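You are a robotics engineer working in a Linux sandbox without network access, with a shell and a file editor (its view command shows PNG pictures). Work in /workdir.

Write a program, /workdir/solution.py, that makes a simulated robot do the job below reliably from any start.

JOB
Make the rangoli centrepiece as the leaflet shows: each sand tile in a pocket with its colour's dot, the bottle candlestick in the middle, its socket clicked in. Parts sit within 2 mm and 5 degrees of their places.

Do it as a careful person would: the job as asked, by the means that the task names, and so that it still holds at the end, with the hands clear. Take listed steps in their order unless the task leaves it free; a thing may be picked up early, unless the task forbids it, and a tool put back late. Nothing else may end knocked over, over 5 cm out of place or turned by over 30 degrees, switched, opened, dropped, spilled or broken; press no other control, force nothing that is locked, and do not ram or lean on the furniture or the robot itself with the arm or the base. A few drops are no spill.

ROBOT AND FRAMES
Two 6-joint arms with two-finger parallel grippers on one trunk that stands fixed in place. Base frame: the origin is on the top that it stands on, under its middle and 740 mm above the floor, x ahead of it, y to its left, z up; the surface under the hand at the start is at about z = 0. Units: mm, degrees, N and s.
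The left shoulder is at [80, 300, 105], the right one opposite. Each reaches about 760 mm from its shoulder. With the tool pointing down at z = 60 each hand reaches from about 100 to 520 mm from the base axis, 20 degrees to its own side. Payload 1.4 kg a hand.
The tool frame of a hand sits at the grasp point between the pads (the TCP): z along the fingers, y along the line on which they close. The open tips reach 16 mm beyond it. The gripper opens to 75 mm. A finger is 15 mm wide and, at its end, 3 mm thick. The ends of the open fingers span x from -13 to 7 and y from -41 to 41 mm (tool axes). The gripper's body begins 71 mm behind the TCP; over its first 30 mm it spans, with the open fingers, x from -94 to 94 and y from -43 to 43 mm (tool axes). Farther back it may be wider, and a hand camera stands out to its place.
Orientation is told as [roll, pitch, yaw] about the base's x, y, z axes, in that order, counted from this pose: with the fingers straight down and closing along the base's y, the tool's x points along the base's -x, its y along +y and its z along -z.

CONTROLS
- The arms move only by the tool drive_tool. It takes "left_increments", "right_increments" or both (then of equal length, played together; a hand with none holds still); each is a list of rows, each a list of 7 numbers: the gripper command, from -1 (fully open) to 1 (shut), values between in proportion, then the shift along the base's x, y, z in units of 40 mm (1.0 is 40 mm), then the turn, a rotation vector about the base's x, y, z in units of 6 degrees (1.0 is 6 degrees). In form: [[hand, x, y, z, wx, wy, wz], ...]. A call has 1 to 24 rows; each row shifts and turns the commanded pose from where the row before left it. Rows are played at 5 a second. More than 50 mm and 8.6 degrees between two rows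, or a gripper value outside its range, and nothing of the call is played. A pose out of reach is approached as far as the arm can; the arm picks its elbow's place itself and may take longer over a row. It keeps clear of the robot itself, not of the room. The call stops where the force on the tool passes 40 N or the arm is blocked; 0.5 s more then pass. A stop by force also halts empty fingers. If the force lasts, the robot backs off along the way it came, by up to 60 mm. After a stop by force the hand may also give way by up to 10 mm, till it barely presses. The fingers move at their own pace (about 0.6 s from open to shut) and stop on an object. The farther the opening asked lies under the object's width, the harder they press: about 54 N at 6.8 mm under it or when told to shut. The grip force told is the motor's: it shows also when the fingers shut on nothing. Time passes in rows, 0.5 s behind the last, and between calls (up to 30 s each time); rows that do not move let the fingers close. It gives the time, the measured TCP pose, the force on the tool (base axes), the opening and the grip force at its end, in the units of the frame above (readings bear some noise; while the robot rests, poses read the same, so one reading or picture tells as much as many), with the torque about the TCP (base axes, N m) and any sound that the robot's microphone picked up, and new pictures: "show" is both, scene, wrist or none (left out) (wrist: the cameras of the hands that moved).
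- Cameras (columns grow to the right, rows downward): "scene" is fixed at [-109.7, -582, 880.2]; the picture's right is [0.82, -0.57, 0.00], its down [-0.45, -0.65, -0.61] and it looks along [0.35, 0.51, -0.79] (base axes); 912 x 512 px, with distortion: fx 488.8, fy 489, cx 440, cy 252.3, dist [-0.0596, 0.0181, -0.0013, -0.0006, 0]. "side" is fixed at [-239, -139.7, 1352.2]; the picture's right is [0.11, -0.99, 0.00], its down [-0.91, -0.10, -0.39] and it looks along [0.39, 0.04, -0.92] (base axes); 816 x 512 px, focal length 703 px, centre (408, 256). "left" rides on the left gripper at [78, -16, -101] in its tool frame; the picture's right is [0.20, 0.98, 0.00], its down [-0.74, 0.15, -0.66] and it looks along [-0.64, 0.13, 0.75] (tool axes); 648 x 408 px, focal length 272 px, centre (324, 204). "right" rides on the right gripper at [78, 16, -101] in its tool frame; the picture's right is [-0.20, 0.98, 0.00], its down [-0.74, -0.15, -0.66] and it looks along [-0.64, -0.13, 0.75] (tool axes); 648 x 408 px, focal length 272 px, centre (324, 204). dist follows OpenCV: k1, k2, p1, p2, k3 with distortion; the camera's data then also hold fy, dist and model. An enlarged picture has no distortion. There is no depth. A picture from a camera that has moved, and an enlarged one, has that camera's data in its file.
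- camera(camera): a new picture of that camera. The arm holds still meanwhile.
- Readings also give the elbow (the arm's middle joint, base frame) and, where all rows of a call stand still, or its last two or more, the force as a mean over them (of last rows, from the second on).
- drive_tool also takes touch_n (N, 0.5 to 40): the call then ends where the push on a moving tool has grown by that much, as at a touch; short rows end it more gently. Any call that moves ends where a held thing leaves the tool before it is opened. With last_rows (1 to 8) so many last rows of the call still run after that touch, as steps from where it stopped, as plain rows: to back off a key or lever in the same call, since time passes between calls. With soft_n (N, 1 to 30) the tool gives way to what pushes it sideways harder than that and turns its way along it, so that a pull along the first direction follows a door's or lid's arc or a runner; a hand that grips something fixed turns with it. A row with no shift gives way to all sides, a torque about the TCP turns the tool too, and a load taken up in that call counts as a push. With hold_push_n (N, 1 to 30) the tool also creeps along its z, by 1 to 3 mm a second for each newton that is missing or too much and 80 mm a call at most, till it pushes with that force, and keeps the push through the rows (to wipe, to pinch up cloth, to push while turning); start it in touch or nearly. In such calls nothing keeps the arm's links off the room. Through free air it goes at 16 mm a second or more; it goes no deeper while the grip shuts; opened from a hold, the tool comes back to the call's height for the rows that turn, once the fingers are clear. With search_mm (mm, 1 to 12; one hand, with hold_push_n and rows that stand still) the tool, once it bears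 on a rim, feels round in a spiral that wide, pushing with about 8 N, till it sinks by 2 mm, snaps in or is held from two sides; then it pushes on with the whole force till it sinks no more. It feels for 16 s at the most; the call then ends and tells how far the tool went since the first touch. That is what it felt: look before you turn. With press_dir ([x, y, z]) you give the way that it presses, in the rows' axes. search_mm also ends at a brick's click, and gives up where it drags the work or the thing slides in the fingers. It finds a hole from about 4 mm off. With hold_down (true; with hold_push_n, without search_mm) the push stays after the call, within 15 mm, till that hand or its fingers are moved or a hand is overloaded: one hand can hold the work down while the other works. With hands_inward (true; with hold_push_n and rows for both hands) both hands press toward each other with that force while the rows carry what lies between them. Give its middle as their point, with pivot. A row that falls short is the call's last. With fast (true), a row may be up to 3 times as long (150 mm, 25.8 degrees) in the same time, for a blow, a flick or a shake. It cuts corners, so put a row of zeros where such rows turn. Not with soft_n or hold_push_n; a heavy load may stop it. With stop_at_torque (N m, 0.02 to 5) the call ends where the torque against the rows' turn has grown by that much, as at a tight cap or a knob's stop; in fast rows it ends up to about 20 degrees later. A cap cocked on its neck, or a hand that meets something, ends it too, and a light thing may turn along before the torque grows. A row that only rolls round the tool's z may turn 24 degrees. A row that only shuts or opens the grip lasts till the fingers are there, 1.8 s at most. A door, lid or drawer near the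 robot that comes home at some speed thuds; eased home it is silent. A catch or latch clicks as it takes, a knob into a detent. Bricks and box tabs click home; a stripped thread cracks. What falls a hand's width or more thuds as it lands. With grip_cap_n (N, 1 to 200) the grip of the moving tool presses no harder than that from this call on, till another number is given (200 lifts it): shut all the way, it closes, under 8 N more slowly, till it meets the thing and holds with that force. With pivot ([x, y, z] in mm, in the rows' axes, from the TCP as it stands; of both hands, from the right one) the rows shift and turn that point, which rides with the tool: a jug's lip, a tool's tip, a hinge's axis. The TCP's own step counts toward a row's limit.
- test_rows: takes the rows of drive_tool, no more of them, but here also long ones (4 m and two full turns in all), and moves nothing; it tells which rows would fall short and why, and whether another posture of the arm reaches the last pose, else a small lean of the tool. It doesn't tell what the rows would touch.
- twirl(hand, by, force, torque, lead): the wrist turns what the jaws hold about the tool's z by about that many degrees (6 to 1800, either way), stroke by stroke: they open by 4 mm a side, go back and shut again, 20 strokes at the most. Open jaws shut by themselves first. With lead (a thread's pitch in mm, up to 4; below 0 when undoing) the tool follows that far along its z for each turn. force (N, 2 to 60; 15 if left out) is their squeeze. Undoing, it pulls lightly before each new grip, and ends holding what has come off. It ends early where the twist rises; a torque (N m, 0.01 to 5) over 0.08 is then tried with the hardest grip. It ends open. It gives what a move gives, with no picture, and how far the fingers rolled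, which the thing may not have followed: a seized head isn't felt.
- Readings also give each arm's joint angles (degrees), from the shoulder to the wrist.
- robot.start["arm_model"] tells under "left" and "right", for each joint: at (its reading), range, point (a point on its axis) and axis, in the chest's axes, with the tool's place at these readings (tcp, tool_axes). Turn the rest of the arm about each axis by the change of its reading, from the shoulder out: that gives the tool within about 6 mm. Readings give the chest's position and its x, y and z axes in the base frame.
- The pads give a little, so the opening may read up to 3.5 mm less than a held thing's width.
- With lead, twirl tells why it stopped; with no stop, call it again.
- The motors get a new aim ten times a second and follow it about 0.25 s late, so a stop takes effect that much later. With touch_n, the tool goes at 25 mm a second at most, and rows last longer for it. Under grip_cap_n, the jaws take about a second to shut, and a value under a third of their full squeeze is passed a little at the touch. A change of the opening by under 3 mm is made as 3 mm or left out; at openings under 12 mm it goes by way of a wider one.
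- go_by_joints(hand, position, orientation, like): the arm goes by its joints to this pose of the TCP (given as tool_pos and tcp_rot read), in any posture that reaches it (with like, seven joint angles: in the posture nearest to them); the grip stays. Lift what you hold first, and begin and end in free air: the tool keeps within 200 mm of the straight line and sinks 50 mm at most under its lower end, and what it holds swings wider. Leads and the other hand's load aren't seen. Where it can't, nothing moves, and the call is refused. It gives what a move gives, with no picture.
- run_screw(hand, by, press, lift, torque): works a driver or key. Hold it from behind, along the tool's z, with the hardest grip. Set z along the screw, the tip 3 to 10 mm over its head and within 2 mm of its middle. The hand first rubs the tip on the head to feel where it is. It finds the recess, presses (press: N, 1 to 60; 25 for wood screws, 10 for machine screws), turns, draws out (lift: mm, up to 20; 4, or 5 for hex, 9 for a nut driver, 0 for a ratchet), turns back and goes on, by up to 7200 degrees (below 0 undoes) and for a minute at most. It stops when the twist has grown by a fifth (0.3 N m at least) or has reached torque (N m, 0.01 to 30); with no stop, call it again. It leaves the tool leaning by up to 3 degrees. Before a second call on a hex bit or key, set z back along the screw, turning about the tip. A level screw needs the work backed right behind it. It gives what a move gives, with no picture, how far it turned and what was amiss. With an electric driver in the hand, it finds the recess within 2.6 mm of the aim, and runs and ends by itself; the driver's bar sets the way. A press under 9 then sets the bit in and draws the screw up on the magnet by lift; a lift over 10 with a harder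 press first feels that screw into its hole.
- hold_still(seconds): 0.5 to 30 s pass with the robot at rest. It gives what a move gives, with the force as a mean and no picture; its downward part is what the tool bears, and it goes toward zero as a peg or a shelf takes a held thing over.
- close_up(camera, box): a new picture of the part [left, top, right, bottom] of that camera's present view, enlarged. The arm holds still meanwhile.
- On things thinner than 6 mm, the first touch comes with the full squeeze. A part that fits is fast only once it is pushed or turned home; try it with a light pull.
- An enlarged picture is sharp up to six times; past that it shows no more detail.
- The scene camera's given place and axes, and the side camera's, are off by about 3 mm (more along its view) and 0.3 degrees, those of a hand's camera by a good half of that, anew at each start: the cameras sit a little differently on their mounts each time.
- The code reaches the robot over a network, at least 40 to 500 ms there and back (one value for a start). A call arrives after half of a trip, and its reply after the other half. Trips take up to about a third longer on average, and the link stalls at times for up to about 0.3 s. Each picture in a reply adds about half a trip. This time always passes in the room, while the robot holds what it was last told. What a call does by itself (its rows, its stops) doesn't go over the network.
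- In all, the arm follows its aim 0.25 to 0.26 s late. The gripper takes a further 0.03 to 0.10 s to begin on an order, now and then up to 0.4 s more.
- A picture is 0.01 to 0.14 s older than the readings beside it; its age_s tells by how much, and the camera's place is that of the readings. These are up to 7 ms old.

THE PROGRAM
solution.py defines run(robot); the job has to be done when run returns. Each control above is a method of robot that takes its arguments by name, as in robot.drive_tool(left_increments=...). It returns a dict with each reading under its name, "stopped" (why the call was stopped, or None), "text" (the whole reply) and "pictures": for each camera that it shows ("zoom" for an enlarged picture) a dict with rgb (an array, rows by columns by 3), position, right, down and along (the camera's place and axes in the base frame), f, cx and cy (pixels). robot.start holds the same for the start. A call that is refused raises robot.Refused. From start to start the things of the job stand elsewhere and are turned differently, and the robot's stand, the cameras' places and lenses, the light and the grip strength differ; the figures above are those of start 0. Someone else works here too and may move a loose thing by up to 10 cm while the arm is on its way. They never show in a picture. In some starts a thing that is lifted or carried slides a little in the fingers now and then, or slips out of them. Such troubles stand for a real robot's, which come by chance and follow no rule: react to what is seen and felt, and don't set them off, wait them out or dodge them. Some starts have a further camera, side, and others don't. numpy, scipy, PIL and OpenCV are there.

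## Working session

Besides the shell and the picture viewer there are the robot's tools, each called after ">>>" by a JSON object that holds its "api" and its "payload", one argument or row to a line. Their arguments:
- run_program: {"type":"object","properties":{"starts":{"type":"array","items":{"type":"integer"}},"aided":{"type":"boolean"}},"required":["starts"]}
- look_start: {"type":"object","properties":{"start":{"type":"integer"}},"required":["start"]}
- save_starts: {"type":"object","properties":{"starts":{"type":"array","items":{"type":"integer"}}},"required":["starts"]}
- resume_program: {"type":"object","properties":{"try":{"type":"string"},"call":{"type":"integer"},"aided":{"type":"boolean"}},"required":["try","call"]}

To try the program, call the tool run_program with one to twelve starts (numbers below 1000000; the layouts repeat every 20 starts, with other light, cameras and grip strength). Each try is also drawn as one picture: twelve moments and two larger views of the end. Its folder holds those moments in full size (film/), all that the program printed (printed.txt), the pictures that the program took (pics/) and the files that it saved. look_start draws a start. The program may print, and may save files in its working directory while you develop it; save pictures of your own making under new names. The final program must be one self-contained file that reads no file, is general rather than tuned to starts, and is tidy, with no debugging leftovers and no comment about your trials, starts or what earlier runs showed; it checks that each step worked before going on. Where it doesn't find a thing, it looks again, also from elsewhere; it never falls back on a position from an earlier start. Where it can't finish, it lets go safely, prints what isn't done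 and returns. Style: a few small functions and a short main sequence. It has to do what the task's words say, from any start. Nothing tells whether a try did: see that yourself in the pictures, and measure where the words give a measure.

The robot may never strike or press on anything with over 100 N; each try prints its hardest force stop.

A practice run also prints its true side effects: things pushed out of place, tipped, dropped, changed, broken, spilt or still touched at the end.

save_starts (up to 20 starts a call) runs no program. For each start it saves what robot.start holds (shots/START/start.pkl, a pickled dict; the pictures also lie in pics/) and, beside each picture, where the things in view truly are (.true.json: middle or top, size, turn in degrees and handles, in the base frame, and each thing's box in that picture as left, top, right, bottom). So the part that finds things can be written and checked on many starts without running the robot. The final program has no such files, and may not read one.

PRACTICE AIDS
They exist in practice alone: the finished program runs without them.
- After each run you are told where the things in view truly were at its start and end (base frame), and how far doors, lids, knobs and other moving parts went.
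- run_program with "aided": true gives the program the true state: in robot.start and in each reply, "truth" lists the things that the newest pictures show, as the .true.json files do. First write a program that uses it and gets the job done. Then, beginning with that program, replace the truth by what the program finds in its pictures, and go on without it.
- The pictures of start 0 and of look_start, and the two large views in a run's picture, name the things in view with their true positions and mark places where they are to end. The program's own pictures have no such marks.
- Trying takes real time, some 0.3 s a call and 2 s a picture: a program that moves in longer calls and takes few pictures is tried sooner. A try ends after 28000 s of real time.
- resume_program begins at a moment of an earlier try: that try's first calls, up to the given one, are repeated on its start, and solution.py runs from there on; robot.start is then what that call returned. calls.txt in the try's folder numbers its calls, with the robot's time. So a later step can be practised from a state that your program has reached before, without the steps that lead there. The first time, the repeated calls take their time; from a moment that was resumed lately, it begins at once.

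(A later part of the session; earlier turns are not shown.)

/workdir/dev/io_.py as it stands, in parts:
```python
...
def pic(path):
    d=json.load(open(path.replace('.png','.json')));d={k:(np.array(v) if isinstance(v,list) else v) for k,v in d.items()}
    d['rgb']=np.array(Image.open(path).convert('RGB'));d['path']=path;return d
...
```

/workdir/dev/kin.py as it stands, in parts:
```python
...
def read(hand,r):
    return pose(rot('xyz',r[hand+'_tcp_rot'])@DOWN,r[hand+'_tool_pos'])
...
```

View /workdir/v/a.png

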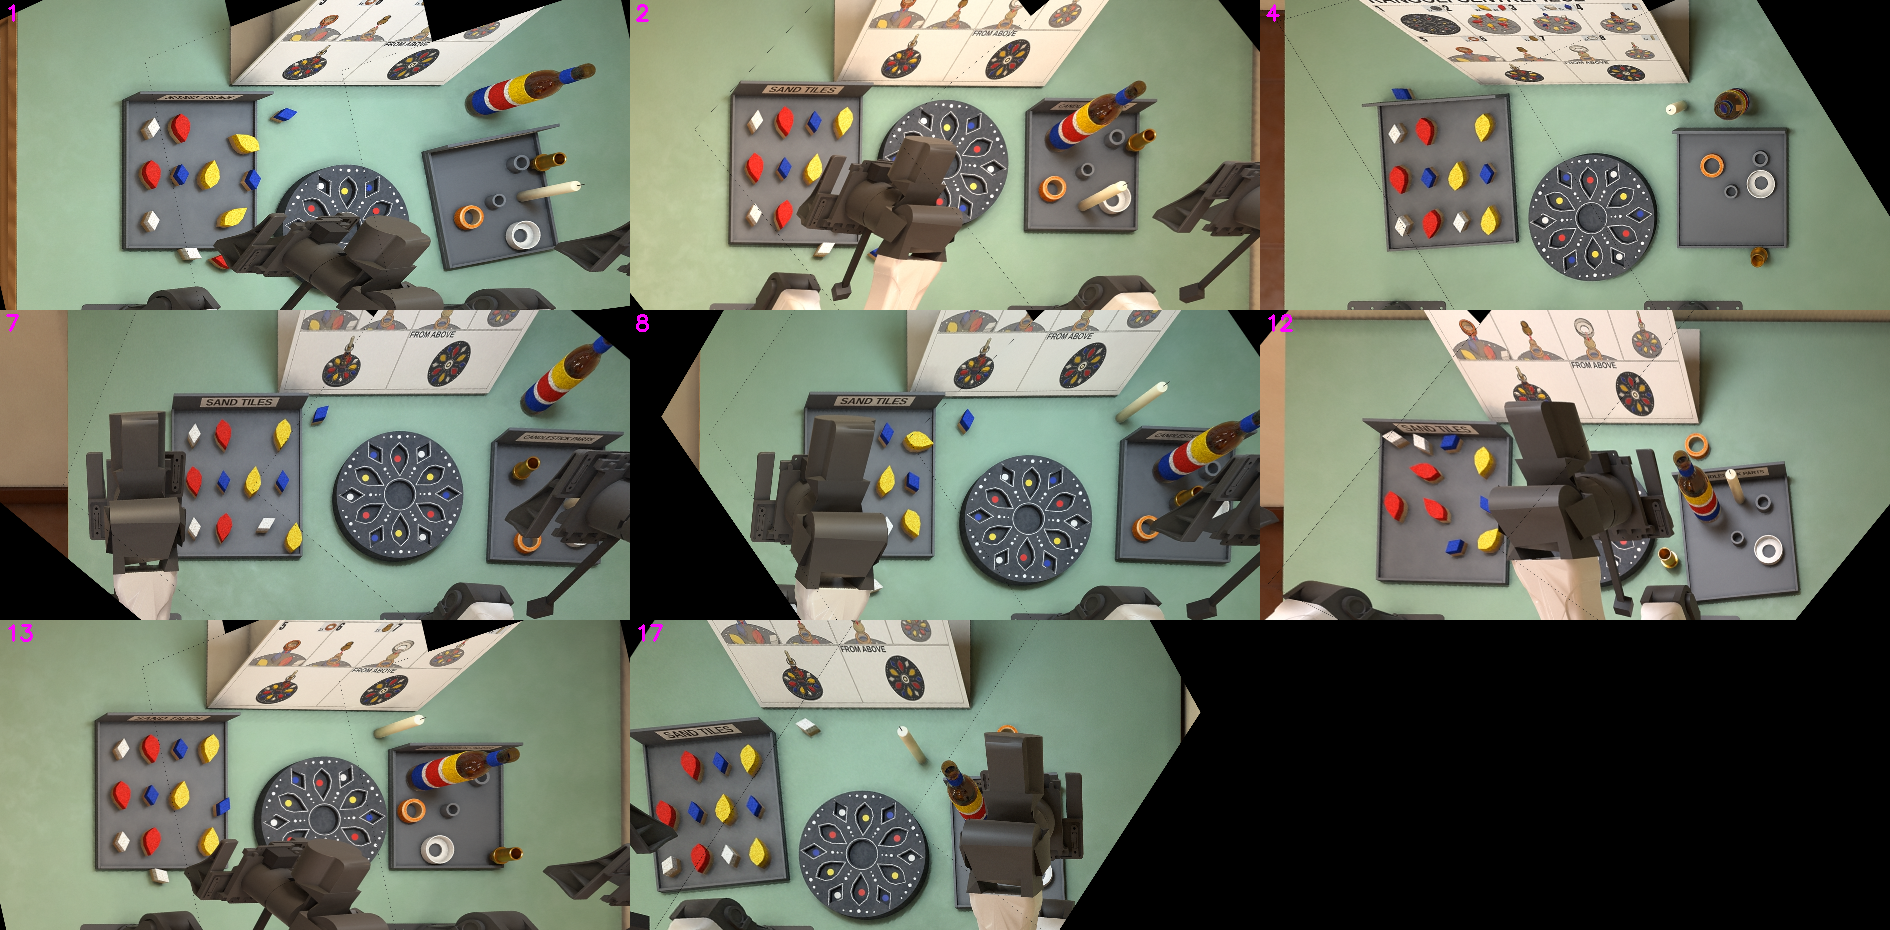

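View /workdir/v/b.png

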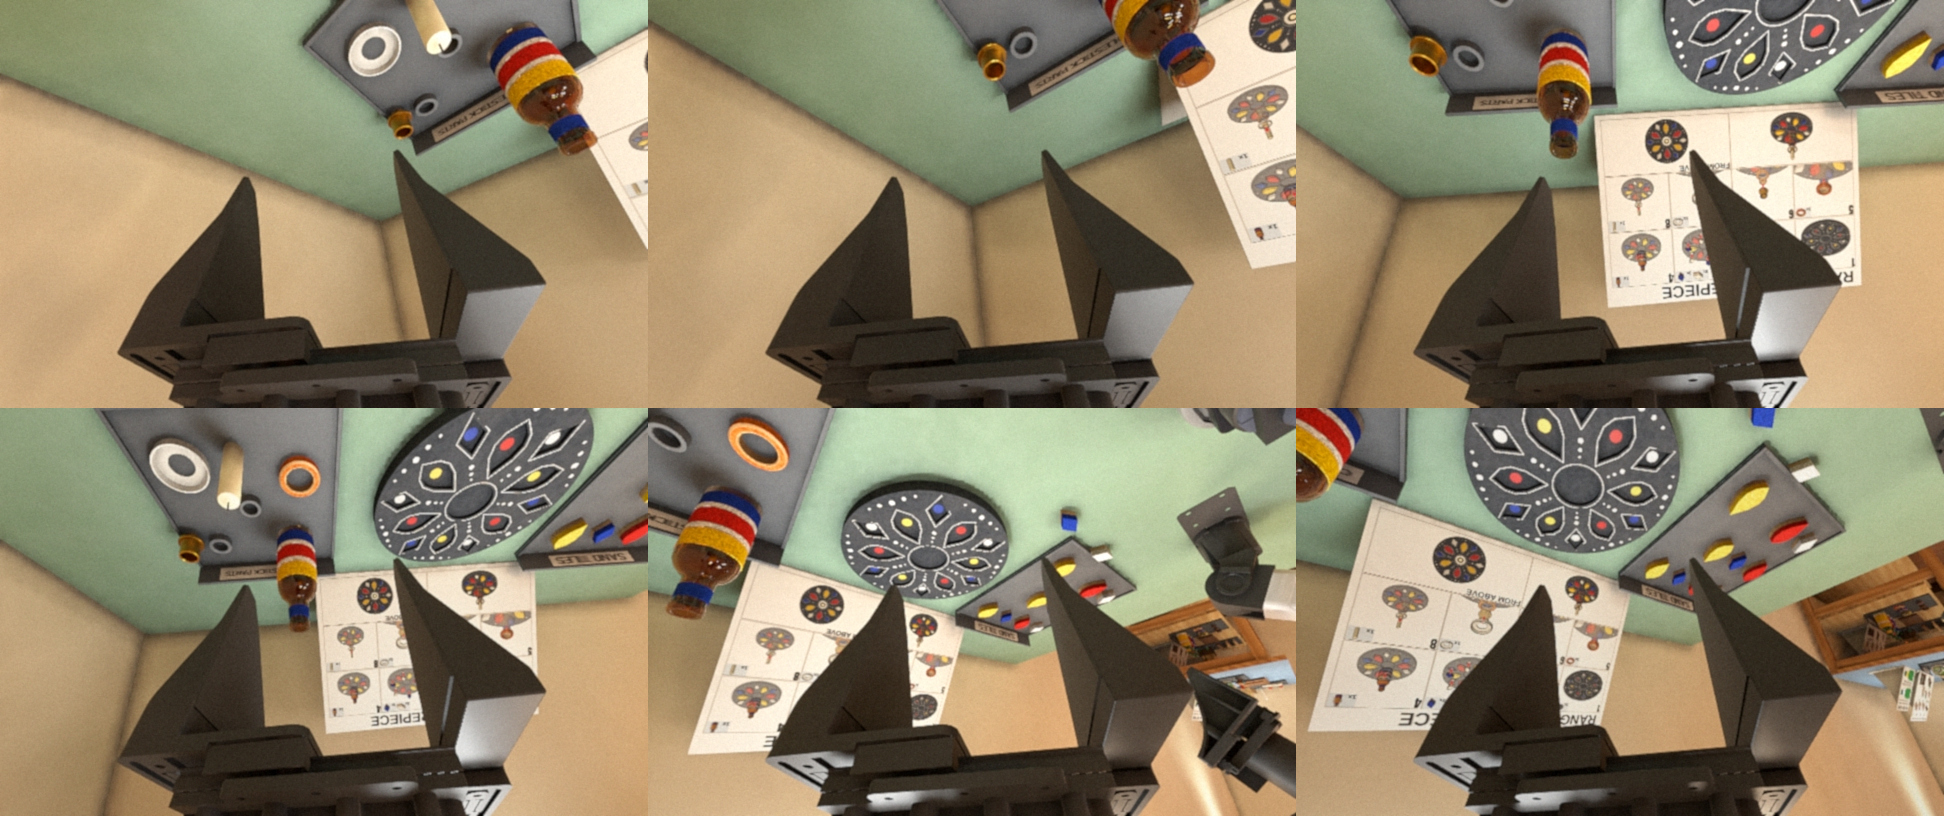

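```bash
cd /workdir/dev; cat > p1_geom.py <<'E'
"""Build the rangoli centrepiece: tiles into their pockets, then the bottle candlestick.

The slate's printed dots calibrate both arms and their hand cameras. Every part is found by colour,
measured by its edges before the grasp and again in the fingers, and checked once it is let go.
Units are mm, degrees and N; poses are 4 x 4 matrices.
"""
from itertools import product
from types import SimpleNamespace

import cv2
import numpy as np
from numpy.linalg import inv, norm
from scipy.optimize import least_squares
from scipy.spatial import ConvexHull, cKDTree

cv2.setNumThreads(1)


class Trouble(Exception):
    """A step did not work."""


# ---------------------------------------------------------------- poses

def sin(angle):
    return np.sin(np.radians(angle))


def cos(angle):
    return np.cos(np.radians(angle))


def bearing(x, y):
    return np.degrees(np.arctan2(y, x))


def pose(x=0, y=0, z=0, rx=0, ry=0, rz=0):
    """A shift and a rotation vector."""
    T = np.eye(4)
    T[:3, :3] = cv2.Rodrigues(np.radians([rx, ry, rz], dtype=float))[0]
    T[:3, 3] = x, y, z
    return T


def between(A, B):
    """The shift and the rotation vector from A to B, in the axes that both are given in."""
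    R = B[:3, :3] @ A[:3, :3].T
    axis = np.array([R[2, 1] - R[1, 2], R[0, 2] - R[2, 0], R[1, 0] - R[0, 1]]) / 2
    return np.r_[B[:3, 3] - A[:3, 3], axis * bearing((np.trace(R) - 1) / 2, norm(axis)) / (norm(axis) + 1e-12)]


def moved(T, step):
    """T shifted and turned about its own origin; undoes between()."""
    out = pose(0, 0, 0, *step[3:]) @ T
    out[:3, 3] = T[:3, 3] + step[:3]
    return out


def apply(T, points):
    return np.asarray(points, float) @ T[:3, :3].T + T[:3, 3]


def heading(T):
    return bearing(T[0, 0], T[1, 0])


def tilt(T):
    return bearing(T[2, 2], norm(T[:2, 2]))


# ---------------------------------------------------------------- the arms

SIDE = {"left": -1, "right": 1}
UPPER_ARM, FOREARM, FOREARM_BEND, WRIST, WRIST_TO_TCP = 264.05, 252.25, 13.77, 74.0, np.array([44.0, 0, 166.3])
JOINT_LOW, JOINT_HIGH = np.array([-145, -86, 4, -87.5, -86, -117]), np.array([145, 116, 173, 87.5, 86, 117])
FINGERS_DOWN = pose(ry=180)
# Mean and spread of an arm's errors: base place and tilt, joint zeros, sag, camera mount, play of the first joint.
ERROR_MEAN = np.array([0] * 11 + [0.45, 0.9, 1.1, 1.5] + [0] * 6 + [0.11])
ERROR_SPREAD = np.array([5] * 3 + [1] * 2 + [2] * 6 + [0.3, 0.5, 0.4, 0.8] + [2] * 3 + [0.2] * 3 + [0.05])


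def arm_base(hand):
    return np.array([60, -300 * SIDE[hand], 105])


def links(hand, q):
    """Poses of the elbow, the wrist and the tool for six joint angles."""
    elbow = pose(*arm_base(hand), rz=q[0]) @ pose(20, ry=q[1]) @ pose(z=UPPER_ARM, ry=q[2] - FOREARM_BEND)
    wrist = elbow @ pose(z=FOREARM, ry=q[3] + FOREARM_BEND)
    return elbow, wrist, wrist @ pose(z=WRIST, rx=q[4]) @ pose(rz=q[5]) @ pose(*WRIST_TO_TCP)


def joints(hand, T):
    """Joint angles for a tool pose; out of reach they break the elbow's limit."""
    x, y, z = apply(T, -WRIST_TO_TCP) - arm_base(hand)
    swing = bearing(x, y)
    R = pose(rz=-swing) @ T
    pitch = bearing(R[2, 2], R[0, 2]) % 360
    out, up = np.hypot(x, y) - 20 - WRIST * sin(pitch), z - WRIST * cos(pitch)
    fold = (out ** 2 + up ** 2 - UPPER_ARM ** 2 - FOREARM ** 2) / (2 * UPPER_ARM * FOREARM)
    fold = np.degrees(np.arccos(np.clip(fold, -1, 1))) if fold < 0.98 else -30
    shoulder = bearing(up, out) - bearing(UPPER_ARM + FOREARM * cos(fold), FOREARM * sin(fold))
    elbow = fold + FOREARM_BEND
    return np.array([swing, shoulder, elbow, pitch - shoulder - elbow,
                     -np.degrees(np.arcsin(R[1, 2])), bearing(R[1, 1], R[1, 0])])


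def leeway(q):
    """Degrees left to the nearest joint limit."""
    return min((q - JOINT_LOW).min(), (JOINT_HIGH - q).min())


def true_tool(hand, errors, q, play=0):
    """Where the tool really is when the motors read q."""
    elbow = UPPER_ARM * sin(q[1])
    forearm = FOREARM * sin(q[1] + q[2] - FOREARM_BEND)
    grip = (WRIST + 56 * cos(q[4])) * sin(q[1:4].sum()) + 9 * cos(q[5]) * cos(q[1:4].sum())
    load = np.array([(3.5 * elbow + 2.2 * forearm + grip) / 1000, (2.2 * forearm + grip) / 1000, grip / 200,
                     0.28 * sin(q[4]) * cos(q[1:4].sum())])
    T = links(hand, q + errors[5:11] + np.r_[errors[21] * play, errors[11:15] * load, 0])[2]
    return pose(*arm_base(hand)) @ pose(*errors[:5]) @ pose(*-arm_base(hand)) @ T

E
cat > p2_vis.py <<'E'

# ---------------------------------------------------------------- pictures

class View:
    """A hand camera's picture; its pose follows the arm's calibration."""

    def __init__(self, arm, picture):
        self.arm, self.rgb, self.width, self.play = arm, picture["rgb"], arm.width, arm.play
        self.f, self.centre = picture["f"], np.array([picture["cx"], picture["cy"]]) - 0.5
        self.q = joints(arm.hand, camera_pose(picture) @ inv(arm.mount))
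        self.update()

    def update(self):
        self.tool = true_tool(self.arm.hand, self.arm.errors, self.q, self.play)
        self.T = self.tool @ self.arm.mount @ pose(*self.arm.errors[15:21])

    def pixels(self, points):
        P = apply(inv(self.T), points)
        return P[..., :2] / np.maximum(P[..., 2:], 1) * self.f + self.centre

    def scale(self, points):
        """Pixels per mm at these points."""
        return self.f / np.maximum(apply(inv(self.T), points)[..., 2], 1)

    def ground(self, pixels, z):
        ray = np.insert((pixels - self.centre) / self.f, 2, 1, axis=-1) @ self.T[:3, :3].T
        return self.T[:3, 3] + ray * (z - self.T[2, 3]) / np.minimum(ray[..., 2:], -0.05)

    def contains(self, pixels, border=0):
        return ((pixels >= border) & (pixels <= np.array(self.rgb.shape[1::-1]) - 1 - border)).all(-1)


def camera_pose(picture):
    T = np.eye(4)
    T[:3] = np.transpose([picture[key] for key in ("right", "down", "along", "position")])
    return T


def sample(image, pixels):
    flat = np.clip(pixels, -9, 9999).reshape(len(pixels), -1, 2).astype(np.float32)
    return cv2.remap(image, flat, None, cv2.INTER_LINEAR).reshape(pixels.shape[:-1] + image.shape[2:])


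# ---------------------------------------------------------------- the slate (its frame is on its top face)

SLATE_TOP, SLATE_RADIUS, POCKET_DEPTH = 20, 124, 6
DOTS = np.array([(r * cos(a + turn), r * sin(a + turn), z, size) for turn in range(0, 360, 60) for r, a, z, size in [
    (74, 0, -6.1, 6.5), (95, 30, -6.1, 6.5), (40, 30, 0, 1.5), (48, 30, 0, 2.1), (58, 30, 0, 2.9), (113, 0, 0, 3.4),
    (115, 8, 0, 2.5), (115, -8, 0, 2.5), (117, 15, 0, 1.7), (117, -15, 0, 1.7)]])


def bright_dots(view):
    """Middle and radius, in pixels, of each small bright ellipse."""
    grey = cv2.GaussianBlur(view.rgb.max(2).astype(np.float32), (0, 0), 0.6)
    grey -= cv2.morphologyEx(grey, cv2.MORPH_OPEN, np.ones((int(view.f / 7),) * 2, np.uint8))
    found = []
    for level in (45, 85):
        _, labels, boxes, _ = cv2.connectedComponentsWithStats((grey > level).astype(np.uint8), connectivity=4)
        for label, (x, y, w, h, area) in enumerate(boxes):
            if 3 < area and w * h < 2.5 * area and max(w, h) < view.f / 6 and view.contains(
                    np.array([[x, y], [x + w, y + h]]), 2).all():
                crop = np.s_[y - 1:y + h + 1, x - 1:x + w + 1]
                own = (labels[crop] == label).astype(np.uint8)
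                weight = np.clip((grey[crop] / np.percentile(grey[crop][own > 0], 80) - 0.25) / 0.55, 0, 1)
                m = cv2.moments((weight * cv2.dilate(own, None)).astype(np.float32))
                dot = x - 1 + m["m10"] / m["m00"], y - 1 + m["m01"] / m["m00"], np.sqrt(m["m00"] / np.pi)
                is_ellipse = m["m00"] ** 2 > 10.5 * np.sqrt(max(m["mu20"] * m["mu02"] - m["mu11"] ** 2, 0))
                if is_ellipse and all(np.hypot(dot[0] - u, dot[1] - v) > 2 for u, v, _ in found):
                    found.append(dot)
    return np.reshape(found, (-1, 3))


def dot_radius(view, points, size):
    """Pixels that a level dot's radius comes to."""
    ray = view.T[:3, 3] - points
    return size * view.scale(points) ** 1.5 * np.sqrt(np.abs(ray[:, 2]) / view.f)


def slate_guesses(view, dots):
    """Likely slate poses, by a vote of the dots."""
    points = view.ground(dots[:, :2], SLATE_TOP)
    size = dots[:, 2] / dot_radius(view, points, 1)
    i, j = np.nonzero((np.abs(np.log(size[:, None] / DOTS[:, 3])) < 0.4) & (norm(points, axis=1) < 800)[:, None])
    votes = []
    for turn, scale in product(range(0, 60, 2) if len(i) else (), (0.9, 1, 1.1)):
        middles = points[i, :2] - scale * apply(pose(rz=turn), DOTS[j, :3])[:, :2]
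        count = cKDTree(middles).query_ball_point(middles, 4, return_length=True)
        votes.append((count.max(), *middles[count.argmax()], turn, scale))
    eye = view.T[:3, 3]
    return [pose(*eye + ([x, y, SLATE_TOP] - eye) / scale, rz=turn) for _, x, y, turn, scale in sorted(votes)[:-5:-1]]


def match_slate(views, dots, S, reaches):
    """Refine the slate's pose on ever nearer dots; gives the number of dots matched and the pose."""
    start = S
    for reach in reaches:
        pairs = []
        for view, seen in zip(views, dots):
            points = apply(S, DOTS[:, :3])
            gap, k = cKDTree(seen[:, :2]).query(view.pixels(points))
            ratio = seen[k, 2] / (dot_radius(view, points, DOTS[:, 3]) + 0.3)
            good = (gap < reach * view.scale(points) + 0.4) & (ratio > 0.6) & (ratio < 1.5)
            pairs.append((view, DOTS[good, :3], seen[k[good], :2]))
        count = sum(len(model) for _, model, _ in pairs)
        if count < 6:
            return 0, start
        S = moved(start, least_squares(lambda x: np.concatenate(
            [(view.pixels(apply(moved(start, x), model)) - seen).ravel() for view, model, seen in pairs]
            + [x * 0.03]), between(start, S), loss="cauchy", f_scale=0.3 * max(1, reach), xtol=1e-3).x)
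    return count, S


def see_slate(views, expected=None):
    """The slate's pose as these pictures (all from one place) show it, or None."""
    dots = [np.vstack([bright_dots(view), [-99, -99, 1]]) for view in views]
    count, S = (0, None) if expected is None else match_slate(views, dots, expected, (3, 2, 1, 0.5, 0.4))
    if count < 12:
        fits = [match_slate(views, dots, guess, (5, 4, 3, 2, 1, 0.5)) for guess in slate_guesses(views[0], dots[0])]
        count, S = max([(count + 2, S)] * (count > 0) + [fit for fit in fits if fit[0] > 13] + [(0, None)],
                       key=lambda fit: fit[0])
    if count < 10 or tilt(S) > 12:
        return None
    return S if expected is None else S @ pose(rz=60 * round((heading(expected) - heading(S)) / 60))


def calibrate(arms, sightings, S):
    """Fit the arms' errors and the slate's place to the sightings (view, slate in camera); gives the slate's pose."""
    def misfit(x):
        for arm, errors in zip(arms, x[3:].reshape(len(arms), -1)):
            arm.errors = ERROR_MEAN + ERROR_SPREAD * errors
        slate, out = pose(x[0], x[1], SLATE_TOP, rz=x[2]), [x[3:]]
        for view, seen in sightings:
            view.update()
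            out.append(between(slate, view.T @ seen) / [0.5, 0.5, 0.5, 0.12, 0.12, 0.12] * 200 / max(200, seen[2, 3]))
        return np.concatenate(out)

    x = np.r_[S[:2, 3], heading(S), np.ravel([(arm.errors - ERROR_MEAN) / ERROR_SPREAD for arm in arms])]
    x = least_squares(misfit, x, loss="soft_l1", f_scale=2, max_nfev=12, ftol=1e-3).x
    misfit(x)
    return pose(x[0], x[1], SLATE_TOP, rz=x[2])

E
cat > off.py <<'E'
"""offline helpers"""
import os,glob,json,numpy as np
os.environ['OMP_NUM_THREADS']='1'
from io_ import load,pic
from PIL import Image
np.set_printoptions(precision=2,suppress=True,linewidth=200)
_src=''.join(open(f).read() for f in sorted(glob.glob('/workdir/dev/p[0-9]_*.py')))
open('/workdir/dev/main.py','w').write(_src)
from main import *
import main
def fake_arms(L):
    A={}
    for h in('left','right'):
        r=L[0]['r'];rx,ry,rz=r[h+'_tcp_rot']
        T=pose(*r[h+'_tool_pos'],rz=rz)@pose(ry=ry)@pose(rx=rx)@FINGERS_DOWN
        A[h]=SimpleNamespace(hand=h,width=75,play=0,errors=ERROR_MEAN.copy(),mount=inv(T)@camera_pose(pic(L[0]['pics'][h])),white=np.ones(3))
    return A
def views_of(L,A):
    V={}
    for e in L[1:]:
        for h in A:
            if h+'_width' in e['r']: A[h].width=e['r'][h+'_width']
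        for c,f in e['pics'].items():
            h=e['kw'].get('camera') if c=='zoom' else c
            if h in A: V[e['n']]=View(A[h],pic(f))
    return V
def truth(s):
    seen={}
    for f in glob.glob(f'/workdir/shots/{s%20}/pics/*.true.json'):
        for t in json.load(open(f))['things']: seen[(t['name'],tuple(t['centre']))]=t
    return list(seen.values())
def save(ims,cols,name='a'):
    h=max(i.shape[0] for i in ims);w=max(i.shape[1] for i in ims);W=np.zeros((h*((len(ims)+cols-1)//cols),w*cols,3),np.uint8)
    for k,i in enumerate(ims): W[(k//cols)*h:(k//cols)*h+i.shape[0],(k%cols)*w:(k%cols)*w+i.shape[1]]=i
    Image.fromarray(W).save(f'/workdir/v/{name}.png')
def cal_run(name,ns=None):
    L=load(name);A=fake_arms(L);V=views_of(L,A);S=None;sg=[]
    for n,v in V.items():
        if v.f>300 or (ns and n not in ns): continue
        s=see_slate([v],S)
        if s is not None:
            S=s if S is None else S;sg.append((v,inv(v.T)@s))
    S=calibrate(list(A.values()),sg,S)
    for v in V.values(): v.update()
    return L,A,V,S,sg
E
cat > t1.py <<'E'
from off import *
import time
for s in (1,2,4,7,8,12,13,17):
    t=time.time();L,A,V,S,sg=cal_run(f'007_start{s}')
    tr=[t for t in truth(s) if 'slate' in t['name']][0]
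    print(s,[v.arm.hand[0] for v,_ in sg],S[:2,3],heading(S),tr['centre'],(tr['yaw']+90)%60,'res',np.abs([between(S,v.T@x) for v,x in sg]).max(0),round(time.time()-t,1))
    for a in A.values(): print('   ',a.errors[:11])
E
python3 t1.py
```

```text
1 ['l', 'l', 'r', 'r', 'r'] [242.58 -86.54] 58.34688844341966 [244.0, -106.0, 10.0] 58.0 res [0.96 0.53 2.02 0.07 0.17 0.18] 1.8
    [-3.54  4.71 -5.81 -0.6   0.05  0.56 -2.25  0.67 -0.81  0.71 -0.6 ]
    [ 3.92 18.73 -0.27  0.07 -1.    1.04  0.07  0.87 -0.24  0.85 -3.11]
2 ['l', 'r', 'r', 'r'] [369.48 -51.12] -2.3810084017979607 [369.0, -57.0, 10.0] 55.0 res [2.46 2.43 1.24 0.24 1.   0.09] 1.7
    [-0.6  -0.34  0.03  0.3  -0.38 -0.9  -0.21 -0.08  0.   -1.14  0.82]
    [ 1.7  -2.29 -1.01 -0.08 -0.44  1.61 -0.4  -0.76 -1.59 -0.96 -1.75]
4 ['l', 'r', 'r', 'r'] [ 285.76 -108.21] 4.770754898833334 [269.0, -104.0, 10.0] 4.0 res [1.43 3.58 0.69 0.12 0.47 0.22] 1.8
    [ 4.34 -0.1   2.68 -0.06  0.56 -0.21  1.55 -0.68  0.02 -0.01  2.7 ]
    [ 15.96 -10.3   -1.12  -0.48  -1.     0.52   0.15   0.01  -1.69  -2.48   0.35]
7 ['r', 'r', 'r'] [ 308.57 -236.93] 0.3545258674331016 [322.0, -228.0, 10.0] 1.0 res [0.52 0.54 0.25 0.11 0.07 0.01] 1.9
    [ 0.  0.  0.  0.  0. -0.  0.  0. -0. -0. -0.]
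    [-27.26  -9.79  -0.69  -0.27  -0.2   -0.46  -0.44  -0.9   -2.86  -1.08   1.56]
8 ['r', 'r'] [ 279.09 -213.35] 56.722397719826425 [275.0, -218.0, 10.0] 57.0 res [0.14 0.27 0.05 0.   0.02 0.01] 1.8
    [ 0.  0.  0. -0. -0. -0. -0.  0.  0. -0. -0.]
    [13.14  3.01  1.52  0.1  -0.87 -0.01  0.16  0.44  1.82  0.26  0.47]
12 ['l', 'r', 'r', 'r'] [ 266.46 -102.76] 0.9232366852016596 [275.0, -105.0, 10.0] 0.0 res [1.04 0.57 1.11 0.41 1.35 0.56] 1.8
    [-1.22 -0.9   0.07  0.42 -0.57 -1.18 -0.39 -0.24 -0.12 -1.41  0.55]
    [ 2.65 -1.24 -0.32 -0.12 -0.76  1.    0.48  0.87  0.84 -0.19 -2.21]
13 ['l', 'l', 'r', 'r', 'r'] [297.61 -68.98] 4.613376559206106 [300.0, -73.0, 10.0] 3.0 res [0.36 0.47 0.07 0.03 0.06 0.08] 2.2
    [ 1.47  0.91  0.63  0.39 -0.53  1.19 -0.09  0.85  1.82  1.58 -1.99]
    [-0.67 -0.21 -0.45  0.13 -1.11  2.05  0.01 -0.38 -1.29  1.56 -1.5 ]
17 ['l', 'l', 'l', 'r'] [215.68  99.59] 56.248931275589 [231.0, 91.0, 10.0] 57.0 res [0.58 1.75 0.72 0.11 0.17 0.72] 1.6
    [-16.06  11.58  -3.79  -0.03  -0.93  -1.22   0.1   -0.73  -1.64   0.59  -1.98]
    [-3.1   2.37  1.44 -0.42 -0.54  0.92 -0.22  0.13  1.19  0.01  2.07]
```

```bash
cd /workdir && ls && ls dev && cat dev/p1_geom.py && cat dev/p2_vis.py
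```

```text
dev
k0.py
mont.py
pics
runs
shots
solution.py
start0
summ.py
v
__pycache__
c1.py
c2.py
cal005.pkl
io_.py
kin.py
m1.py
m2.py
m3.py
m4.py
m5.py
m6.py
main.py
off.py
p1_geom.py
p2_vis.py
t1.py
views.pkl
vis.py
"""Build the rangoli centrepiece: tiles into their pockets, then the bottle candlestick.

The slate's printed dots calibrate both arms and their hand cameras. Every part is found by colour,
measured by its edges before the grasp and again in the fingers, and checked once it is let go.
Units are mm, degrees and N; poses are 4 x 4 matrices.
"""
from itertools import product
from types import SimpleNamespace

import cv2
import numpy as np
from numpy.linalg import inv, norm
from scipy.optimize import least_squares
from scipy.spatial import ConvexHull, cKDTree

cv2.setNumThreads(1)


class Trouble(Exception):
    """A step did not work."""


# ---------------------------------------------------------------- poses

def sin(angle):
    return np.sin(np.radians(angle))


def cos(angle):
    return np.cos(np.radians(angle))


def bearing(x, y):
    return np.degrees(np.arctan2(y, x))


def pose(x=0, y=0, z=0, rx=0, ry=0, rz=0):
    """A shift and a rotation vector."""
    T = np.eye(4)
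    T[:3, :3] = cv2.Rodrigues(np.radians([rx, ry, rz], dtype=float))[0]
    T[:3, 3] = x, y, z
    return T


def between(A, B):
    """The shift and the rotation vector from A to B, in the axes that both are given in."""
    R = B[:3, :3] @ A[:3, :3].T
    axis = np.array([R[2, 1] - R[1, 2], R[0, 2] - R[2, 0], R[1, 0] - R[0, 1]]) / 2
    return np.r_[B[:3, 3] - A[:3, 3], axis * bearing((np.trace(R) - 1) / 2, norm(axis)) / (norm(axis) + 1e-12)]


def moved(T, step):
    """T shifted and turned about its own origin; undoes between()."""
    out = pose(0, 0, 0, *step[3:]) @ T
    out[:3, 3] = T[:3, 3] + step[:3]
    return out


def apply(T, points):
    return np.asarray(points, float) @ T[:3, :3].T + T[:3, 3]


def heading(T):
    return bearing(T[0, 0], T[1, 0])


def tilt(T):
    return bearing(T[2, 2], norm(T[:2, 2]))


# ---------------------------------------------------------------- the arms

SIDE = {"left": -1, "right": 1}
UPPER_ARM, FOREARM, FOREARM_BEND, WRIST, WRIST_TO_TCP = 264.05, 252.25, 13.77, 74.0, np.array([44.0, 0, 166.3])
JOINT_LOW, JOINT_HIGH = np.array([-145, -86, 4, -87.5, -86, -117]), np.array([145, 116, 173, 87.5, 86, 117])
FINGERS_DOWN = pose(ry=180)
# Mean and spread of an arm's errors: base place and tilt, joint zeros, sag, camera mount, play of the first joint.
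ERROR_MEAN = np.array([0] * 11 + [0.45, 0.9, 1.1, 1.5] + [0] * 6 + [0.11])
ERROR_SPREAD = np.array([5] * 3 + [1] * 2 + [2] * 6 + [0.3, 0.5, 0.4, 0.8] + [2] * 3 + [0.2] * 3 + [0.05])


def arm_base(hand):
    return np.array([60, -300 * SIDE[hand], 105])


def links(hand, q):
    """Poses of the elbow, the wrist and the tool for six joint angles."""
    elbow = pose(*arm_base(hand), rz=q[0]) @ pose(20, ry=q[1]) @ pose(z=UPPER_ARM, ry=q[2] - FOREARM_BEND)
    wrist = elbow @ pose(z=FOREARM, ry=q[3] + FOREARM_BEND)
    return elbow, wrist, wrist @ pose(z=WRIST, rx=q[4]) @ pose(rz=q[5]) @ pose(*WRIST_TO_TCP)


def joints(hand, T):
    """Joint angles for a tool pose; out of reach they break the elbow's limit."""
    x, y, z = apply(T, -WRIST_TO_TCP) - arm_base(hand)
    swing = bearing(x, y)
    R = pose(rz=-swing) @ T
    pitch = bearing(R[2, 2], R[0, 2]) % 360
    out, up = np.hypot(x, y) - 20 - WRIST * sin(pitch), z - WRIST * cos(pitch)
    fold = (out ** 2 + up ** 2 - UPPER_ARM ** 2 - FOREARM ** 2) / (2 * UPPER_ARM * FOREARM)
    fold = np.degrees(np.arccos(np.clip(fold, -1, 1))) if fold < 0.98 else -30
    shoulder = bearing(up, out) - bearing(UPPER_ARM + FOREARM * cos(fold), FOREARM * sin(fold))
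    elbow = fold + FOREARM_BEND
    return np.array([swing, shoulder, elbow, pitch - shoulder - elbow,
                     -np.degrees(np.arcsin(R[1, 2])), bearing(R[1, 1], R[1, 0])])


def leeway(q):
    """Degrees left to the nearest joint limit."""
    return min((q - JOINT_LOW).min(), (JOINT_HIGH - q).min())


def true_tool(hand, errors, q, play=0):
    """Where the tool really is when the motors read q."""
    elbow = UPPER_ARM * sin(q[1])
    forearm = FOREARM * sin(q[1] + q[2] - FOREARM_BEND)
    grip = (WRIST + 56 * cos(q[4])) * sin(q[1:4].sum()) + 9 * cos(q[5]) * cos(q[1:4].sum())
    load = np.array([(3.5 * elbow + 2.2 * forearm + grip) / 1000, (2.2 * forearm + grip) / 1000, grip / 200,
                     0.28 * sin(q[4]) * cos(q[1:4].sum())])
    T = links(hand, q + errors[5:11] + np.r_[errors[21] * play, errors[11:15] * load, 0])[2]
    return pose(*arm_base(hand)) @ pose(*errors[:5]) @ pose(*-arm_base(hand)) @ T


# ---------------------------------------------------------------- pictures

class View:
    """A hand camera's picture; its pose follows the arm's calibration."""

    def __init__(self, arm, picture):
        self.arm, self.rgb, self.width, self.play = arm, picture["rgb"], arm.width, arm.play
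        self.f, self.centre = picture["f"], np.array([picture["cx"], picture["cy"]]) - 0.5
        self.q = joints(arm.hand, camera_pose(picture) @ inv(arm.mount))
        self.update()

    def update(self):
        self.tool = true_tool(self.arm.hand, self.arm.errors, self.q, self.play)
        self.T = self.tool @ self.arm.mount @ pose(*self.arm.errors[15:21])

    def pixels(self, points):
        P = apply(inv(self.T), points)
        return P[..., :2] / np.maximum(P[..., 2:], 1) * self.f + self.centre

    def scale(self, points):
        """Pixels per mm at these points."""
        return self.f / np.maximum(apply(inv(self.T), points)[..., 2], 1)

    def ground(self, pixels, z):
        ray = np.insert((pixels - self.centre) / self.f, 2, 1, axis=-1) @ self.T[:3, :3].T
        return self.T[:3, 3] + ray * (z - self.T[2, 3]) / np.minimum(ray[..., 2:], -0.05)

    def contains(self, pixels, border=0):
        return ((pixels >= border) & (pixels <= np.array(self.rgb.shape[1::-1]) - 1 - border)).all(-1)


def camera_pose(picture):
    T = np.eye(4)
    T[:3] = np.transpose([picture[key] for key in ("right", "down", "along", "position")])
    return T


def sample(image, pixels):
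    flat = np.clip(pixels, -9, 9999).reshape(len(pixels), -1, 2).astype(np.float32)
    return cv2.remap(image, flat, None, cv2.INTER_LINEAR).reshape(pixels.shape[:-1] + image.shape[2:])


# ---------------------------------------------------------------- the slate (its frame is on its top face)

SLATE_TOP, SLATE_RADIUS, POCKET_DEPTH = 20, 124, 6
DOTS = np.array([(r * cos(a + turn), r * sin(a + turn), z, size) for turn in range(0, 360, 60) for r, a, z, size in [
    (74, 0, -6.1, 6.5), (95, 30, -6.1, 6.5), (40, 30, 0, 1.5), (48, 30, 0, 2.1), (58, 30, 0, 2.9), (113, 0, 0, 3.4),
    (115, 8, 0, 2.5), (115, -8, 0, 2.5), (117, 15, 0, 1.7), (117, -15, 0, 1.7)]])


def bright_dots(view):
    """Middle and radius, in pixels, of each small bright ellipse."""
    grey = cv2.GaussianBlur(view.rgb.max(2).astype(np.float32), (0, 0), 0.6)
    grey -= cv2.morphologyEx(grey, cv2.MORPH_OPEN, np.ones((int(view.f / 7),) * 2, np.uint8))
    found = []
    for level in (45, 85):
        _, labels, boxes, _ = cv2.connectedComponentsWithStats((grey > level).astype(np.uint8), connectivity=4)
        for label, (x, y, w, h, area) in enumerate(boxes):
            if 3 < area and w * h < 2.5 * area and max(w, h) < view.f / 6 and view.contains(
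                    np.array([[x, y], [x + w, y + h]]), 2).all():
                crop = np.s_[y - 1:y + h + 1, x - 1:x + w + 1]
                own = (labels[crop] == label).astype(np.uint8)
                weight = np.clip((grey[crop] / np.percentile(grey[crop][own > 0], 80) - 0.25) / 0.55, 0, 1)
                m = cv2.moments((weight * cv2.dilate(own, None)).astype(np.float32))
                dot = x - 1 + m["m10"] / m["m00"], y - 1 + m["m01"] / m["m00"], np.sqrt(m["m00"] / np.pi)
                is_ellipse = m["m00"] ** 2 > 10.5 * np.sqrt(max(m["mu20"] * m["mu02"] - m["mu11"] ** 2, 0))
                if is_ellipse and all(np.hypot(dot[0] - u, dot[1] - v) > 2 for u, v, _ in found):
                    found.append(dot)
    return np.reshape(found, (-1, 3))


def dot_radius(view, points, size):
    """Pixels that a level dot's radius comes to."""
    ray = view.T[:3, 3] - points
    return size * view.scale(points) ** 1.5 * np.sqrt(np.abs(ray[:, 2]) / view.f)


def slate_guesses(view, dots):
    """Likely slate poses, by a vote of the dots."""
    points = view.ground(dots[:, :2], SLATE_TOP)
    size = dots[:, 2] / dot_radius(view, points, 1)
    i, j = np.nonzero((np.abs(np.log(size[:, None] / DOTS[:, 3])) < 0.4) & (norm(points, axis=1) < 800)[:, None])
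    votes = []
    for turn, scale in product(range(0, 60, 2) if len(i) else (), (0.9, 1, 1.1)):
        middles = points[i, :2] - scale * apply(pose(rz=turn), DOTS[j, :3])[:, :2]
        count = cKDTree(middles).query_ball_point(middles, 4, return_length=True)
        votes.append((count.max(), *middles[count.argmax()], turn, scale))
    eye = view.T[:3, 3]
    return [pose(*eye + ([x, y, SLATE_TOP] - eye) / scale, rz=turn) for _, x, y, turn, scale in sorted(votes)[:-5:-1]]


def match_slate(views, dots, S, reaches):
    """Refine the slate's pose on ever nearer dots; gives the number of dots matched and the pose."""
    start = S
    for reach in reaches:
        pairs = []
        for view, seen in zip(views, dots):
            points = apply(S, DOTS[:, :3])
            gap, k = cKDTree(seen[:, :2]).query(view.pixels(points))
            ratio = seen[k, 2] / (dot_radius(view, points, DOTS[:, 3]) + 0.3)
            good = (gap < reach * view.scale(points) + 0.4) & (ratio > 0.6) & (ratio < 1.5)
            pairs.append((view, DOTS[good, :3], seen[k[good], :2]))
        count = sum(len(model) for _, model, _ in pairs)
        if count < 6:
            return 0, start
        S = moved(start, least_squares(lambda x: np.concatenate(
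            [(view.pixels(apply(moved(start, x), model)) - seen).ravel() for view, model, seen in pairs]
            + [x * 0.03]), between(start, S), loss="cauchy", f_scale=0.3 * max(1, reach), xtol=1e-3).x)
    return count, S


def see_slate(views, expected=None):
    """The slate's pose as these pictures (all from one place) show it, or None."""
    dots = [np.vstack([bright_dots(view), [-99, -99, 1]]) for view in views]
    count, S = (0, None) if expected is None else match_slate(views, dots, expected, (3, 2, 1, 0.5, 0.4))
    if count < 12:
        fits = [match_slate(views, dots, guess, (5, 4, 3, 2, 1, 0.5)) for guess in slate_guesses(views[0], dots[0])]
        count, S = max([(count + 2, S)] * (count > 0) + [fit for fit in fits if fit[0] > 13] + [(0, None)],
                       key=lambda fit: fit[0])
    if count < 10 or tilt(S) > 12:
        return None
    return S if expected is None else S @ pose(rz=60 * round((heading(expected) - heading(S)) / 60))


def calibrate(arms, sightings, S):
    """Fit the arms' errors and the slate's place to the sightings (view, slate in camera); gives the slate's pose."""
    def misfit(x):
        for arm, errors in zip(arms, x[3:].reshape(len(arms), -1)):
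            arm.errors = ERROR_MEAN + ERROR_SPREAD * errors
        slate, out = pose(x[0], x[1], SLATE_TOP, rz=x[2]), [x[3:]]
        for view, seen in sightings:
            view.update()
            out.append(between(slate, view.T @ seen) / [0.5, 0.5, 0.5, 0.12, 0.12, 0.12] * 200 / max(200, seen[2, 3]))
        return np.concatenate(out)

    x = np.r_[S[:2, 3], heading(S), np.ravel([(arm.errors - ERROR_MEAN) / ERROR_SPREAD for arm in arms])]
    x = least_squares(misfit, x, loss="soft_l1", f_scale=2, max_nfev=12, ftol=1e-3).x
    misfit(x)
    return pose(x[0], x[1], SLATE_TOP, rz=x[2])
```

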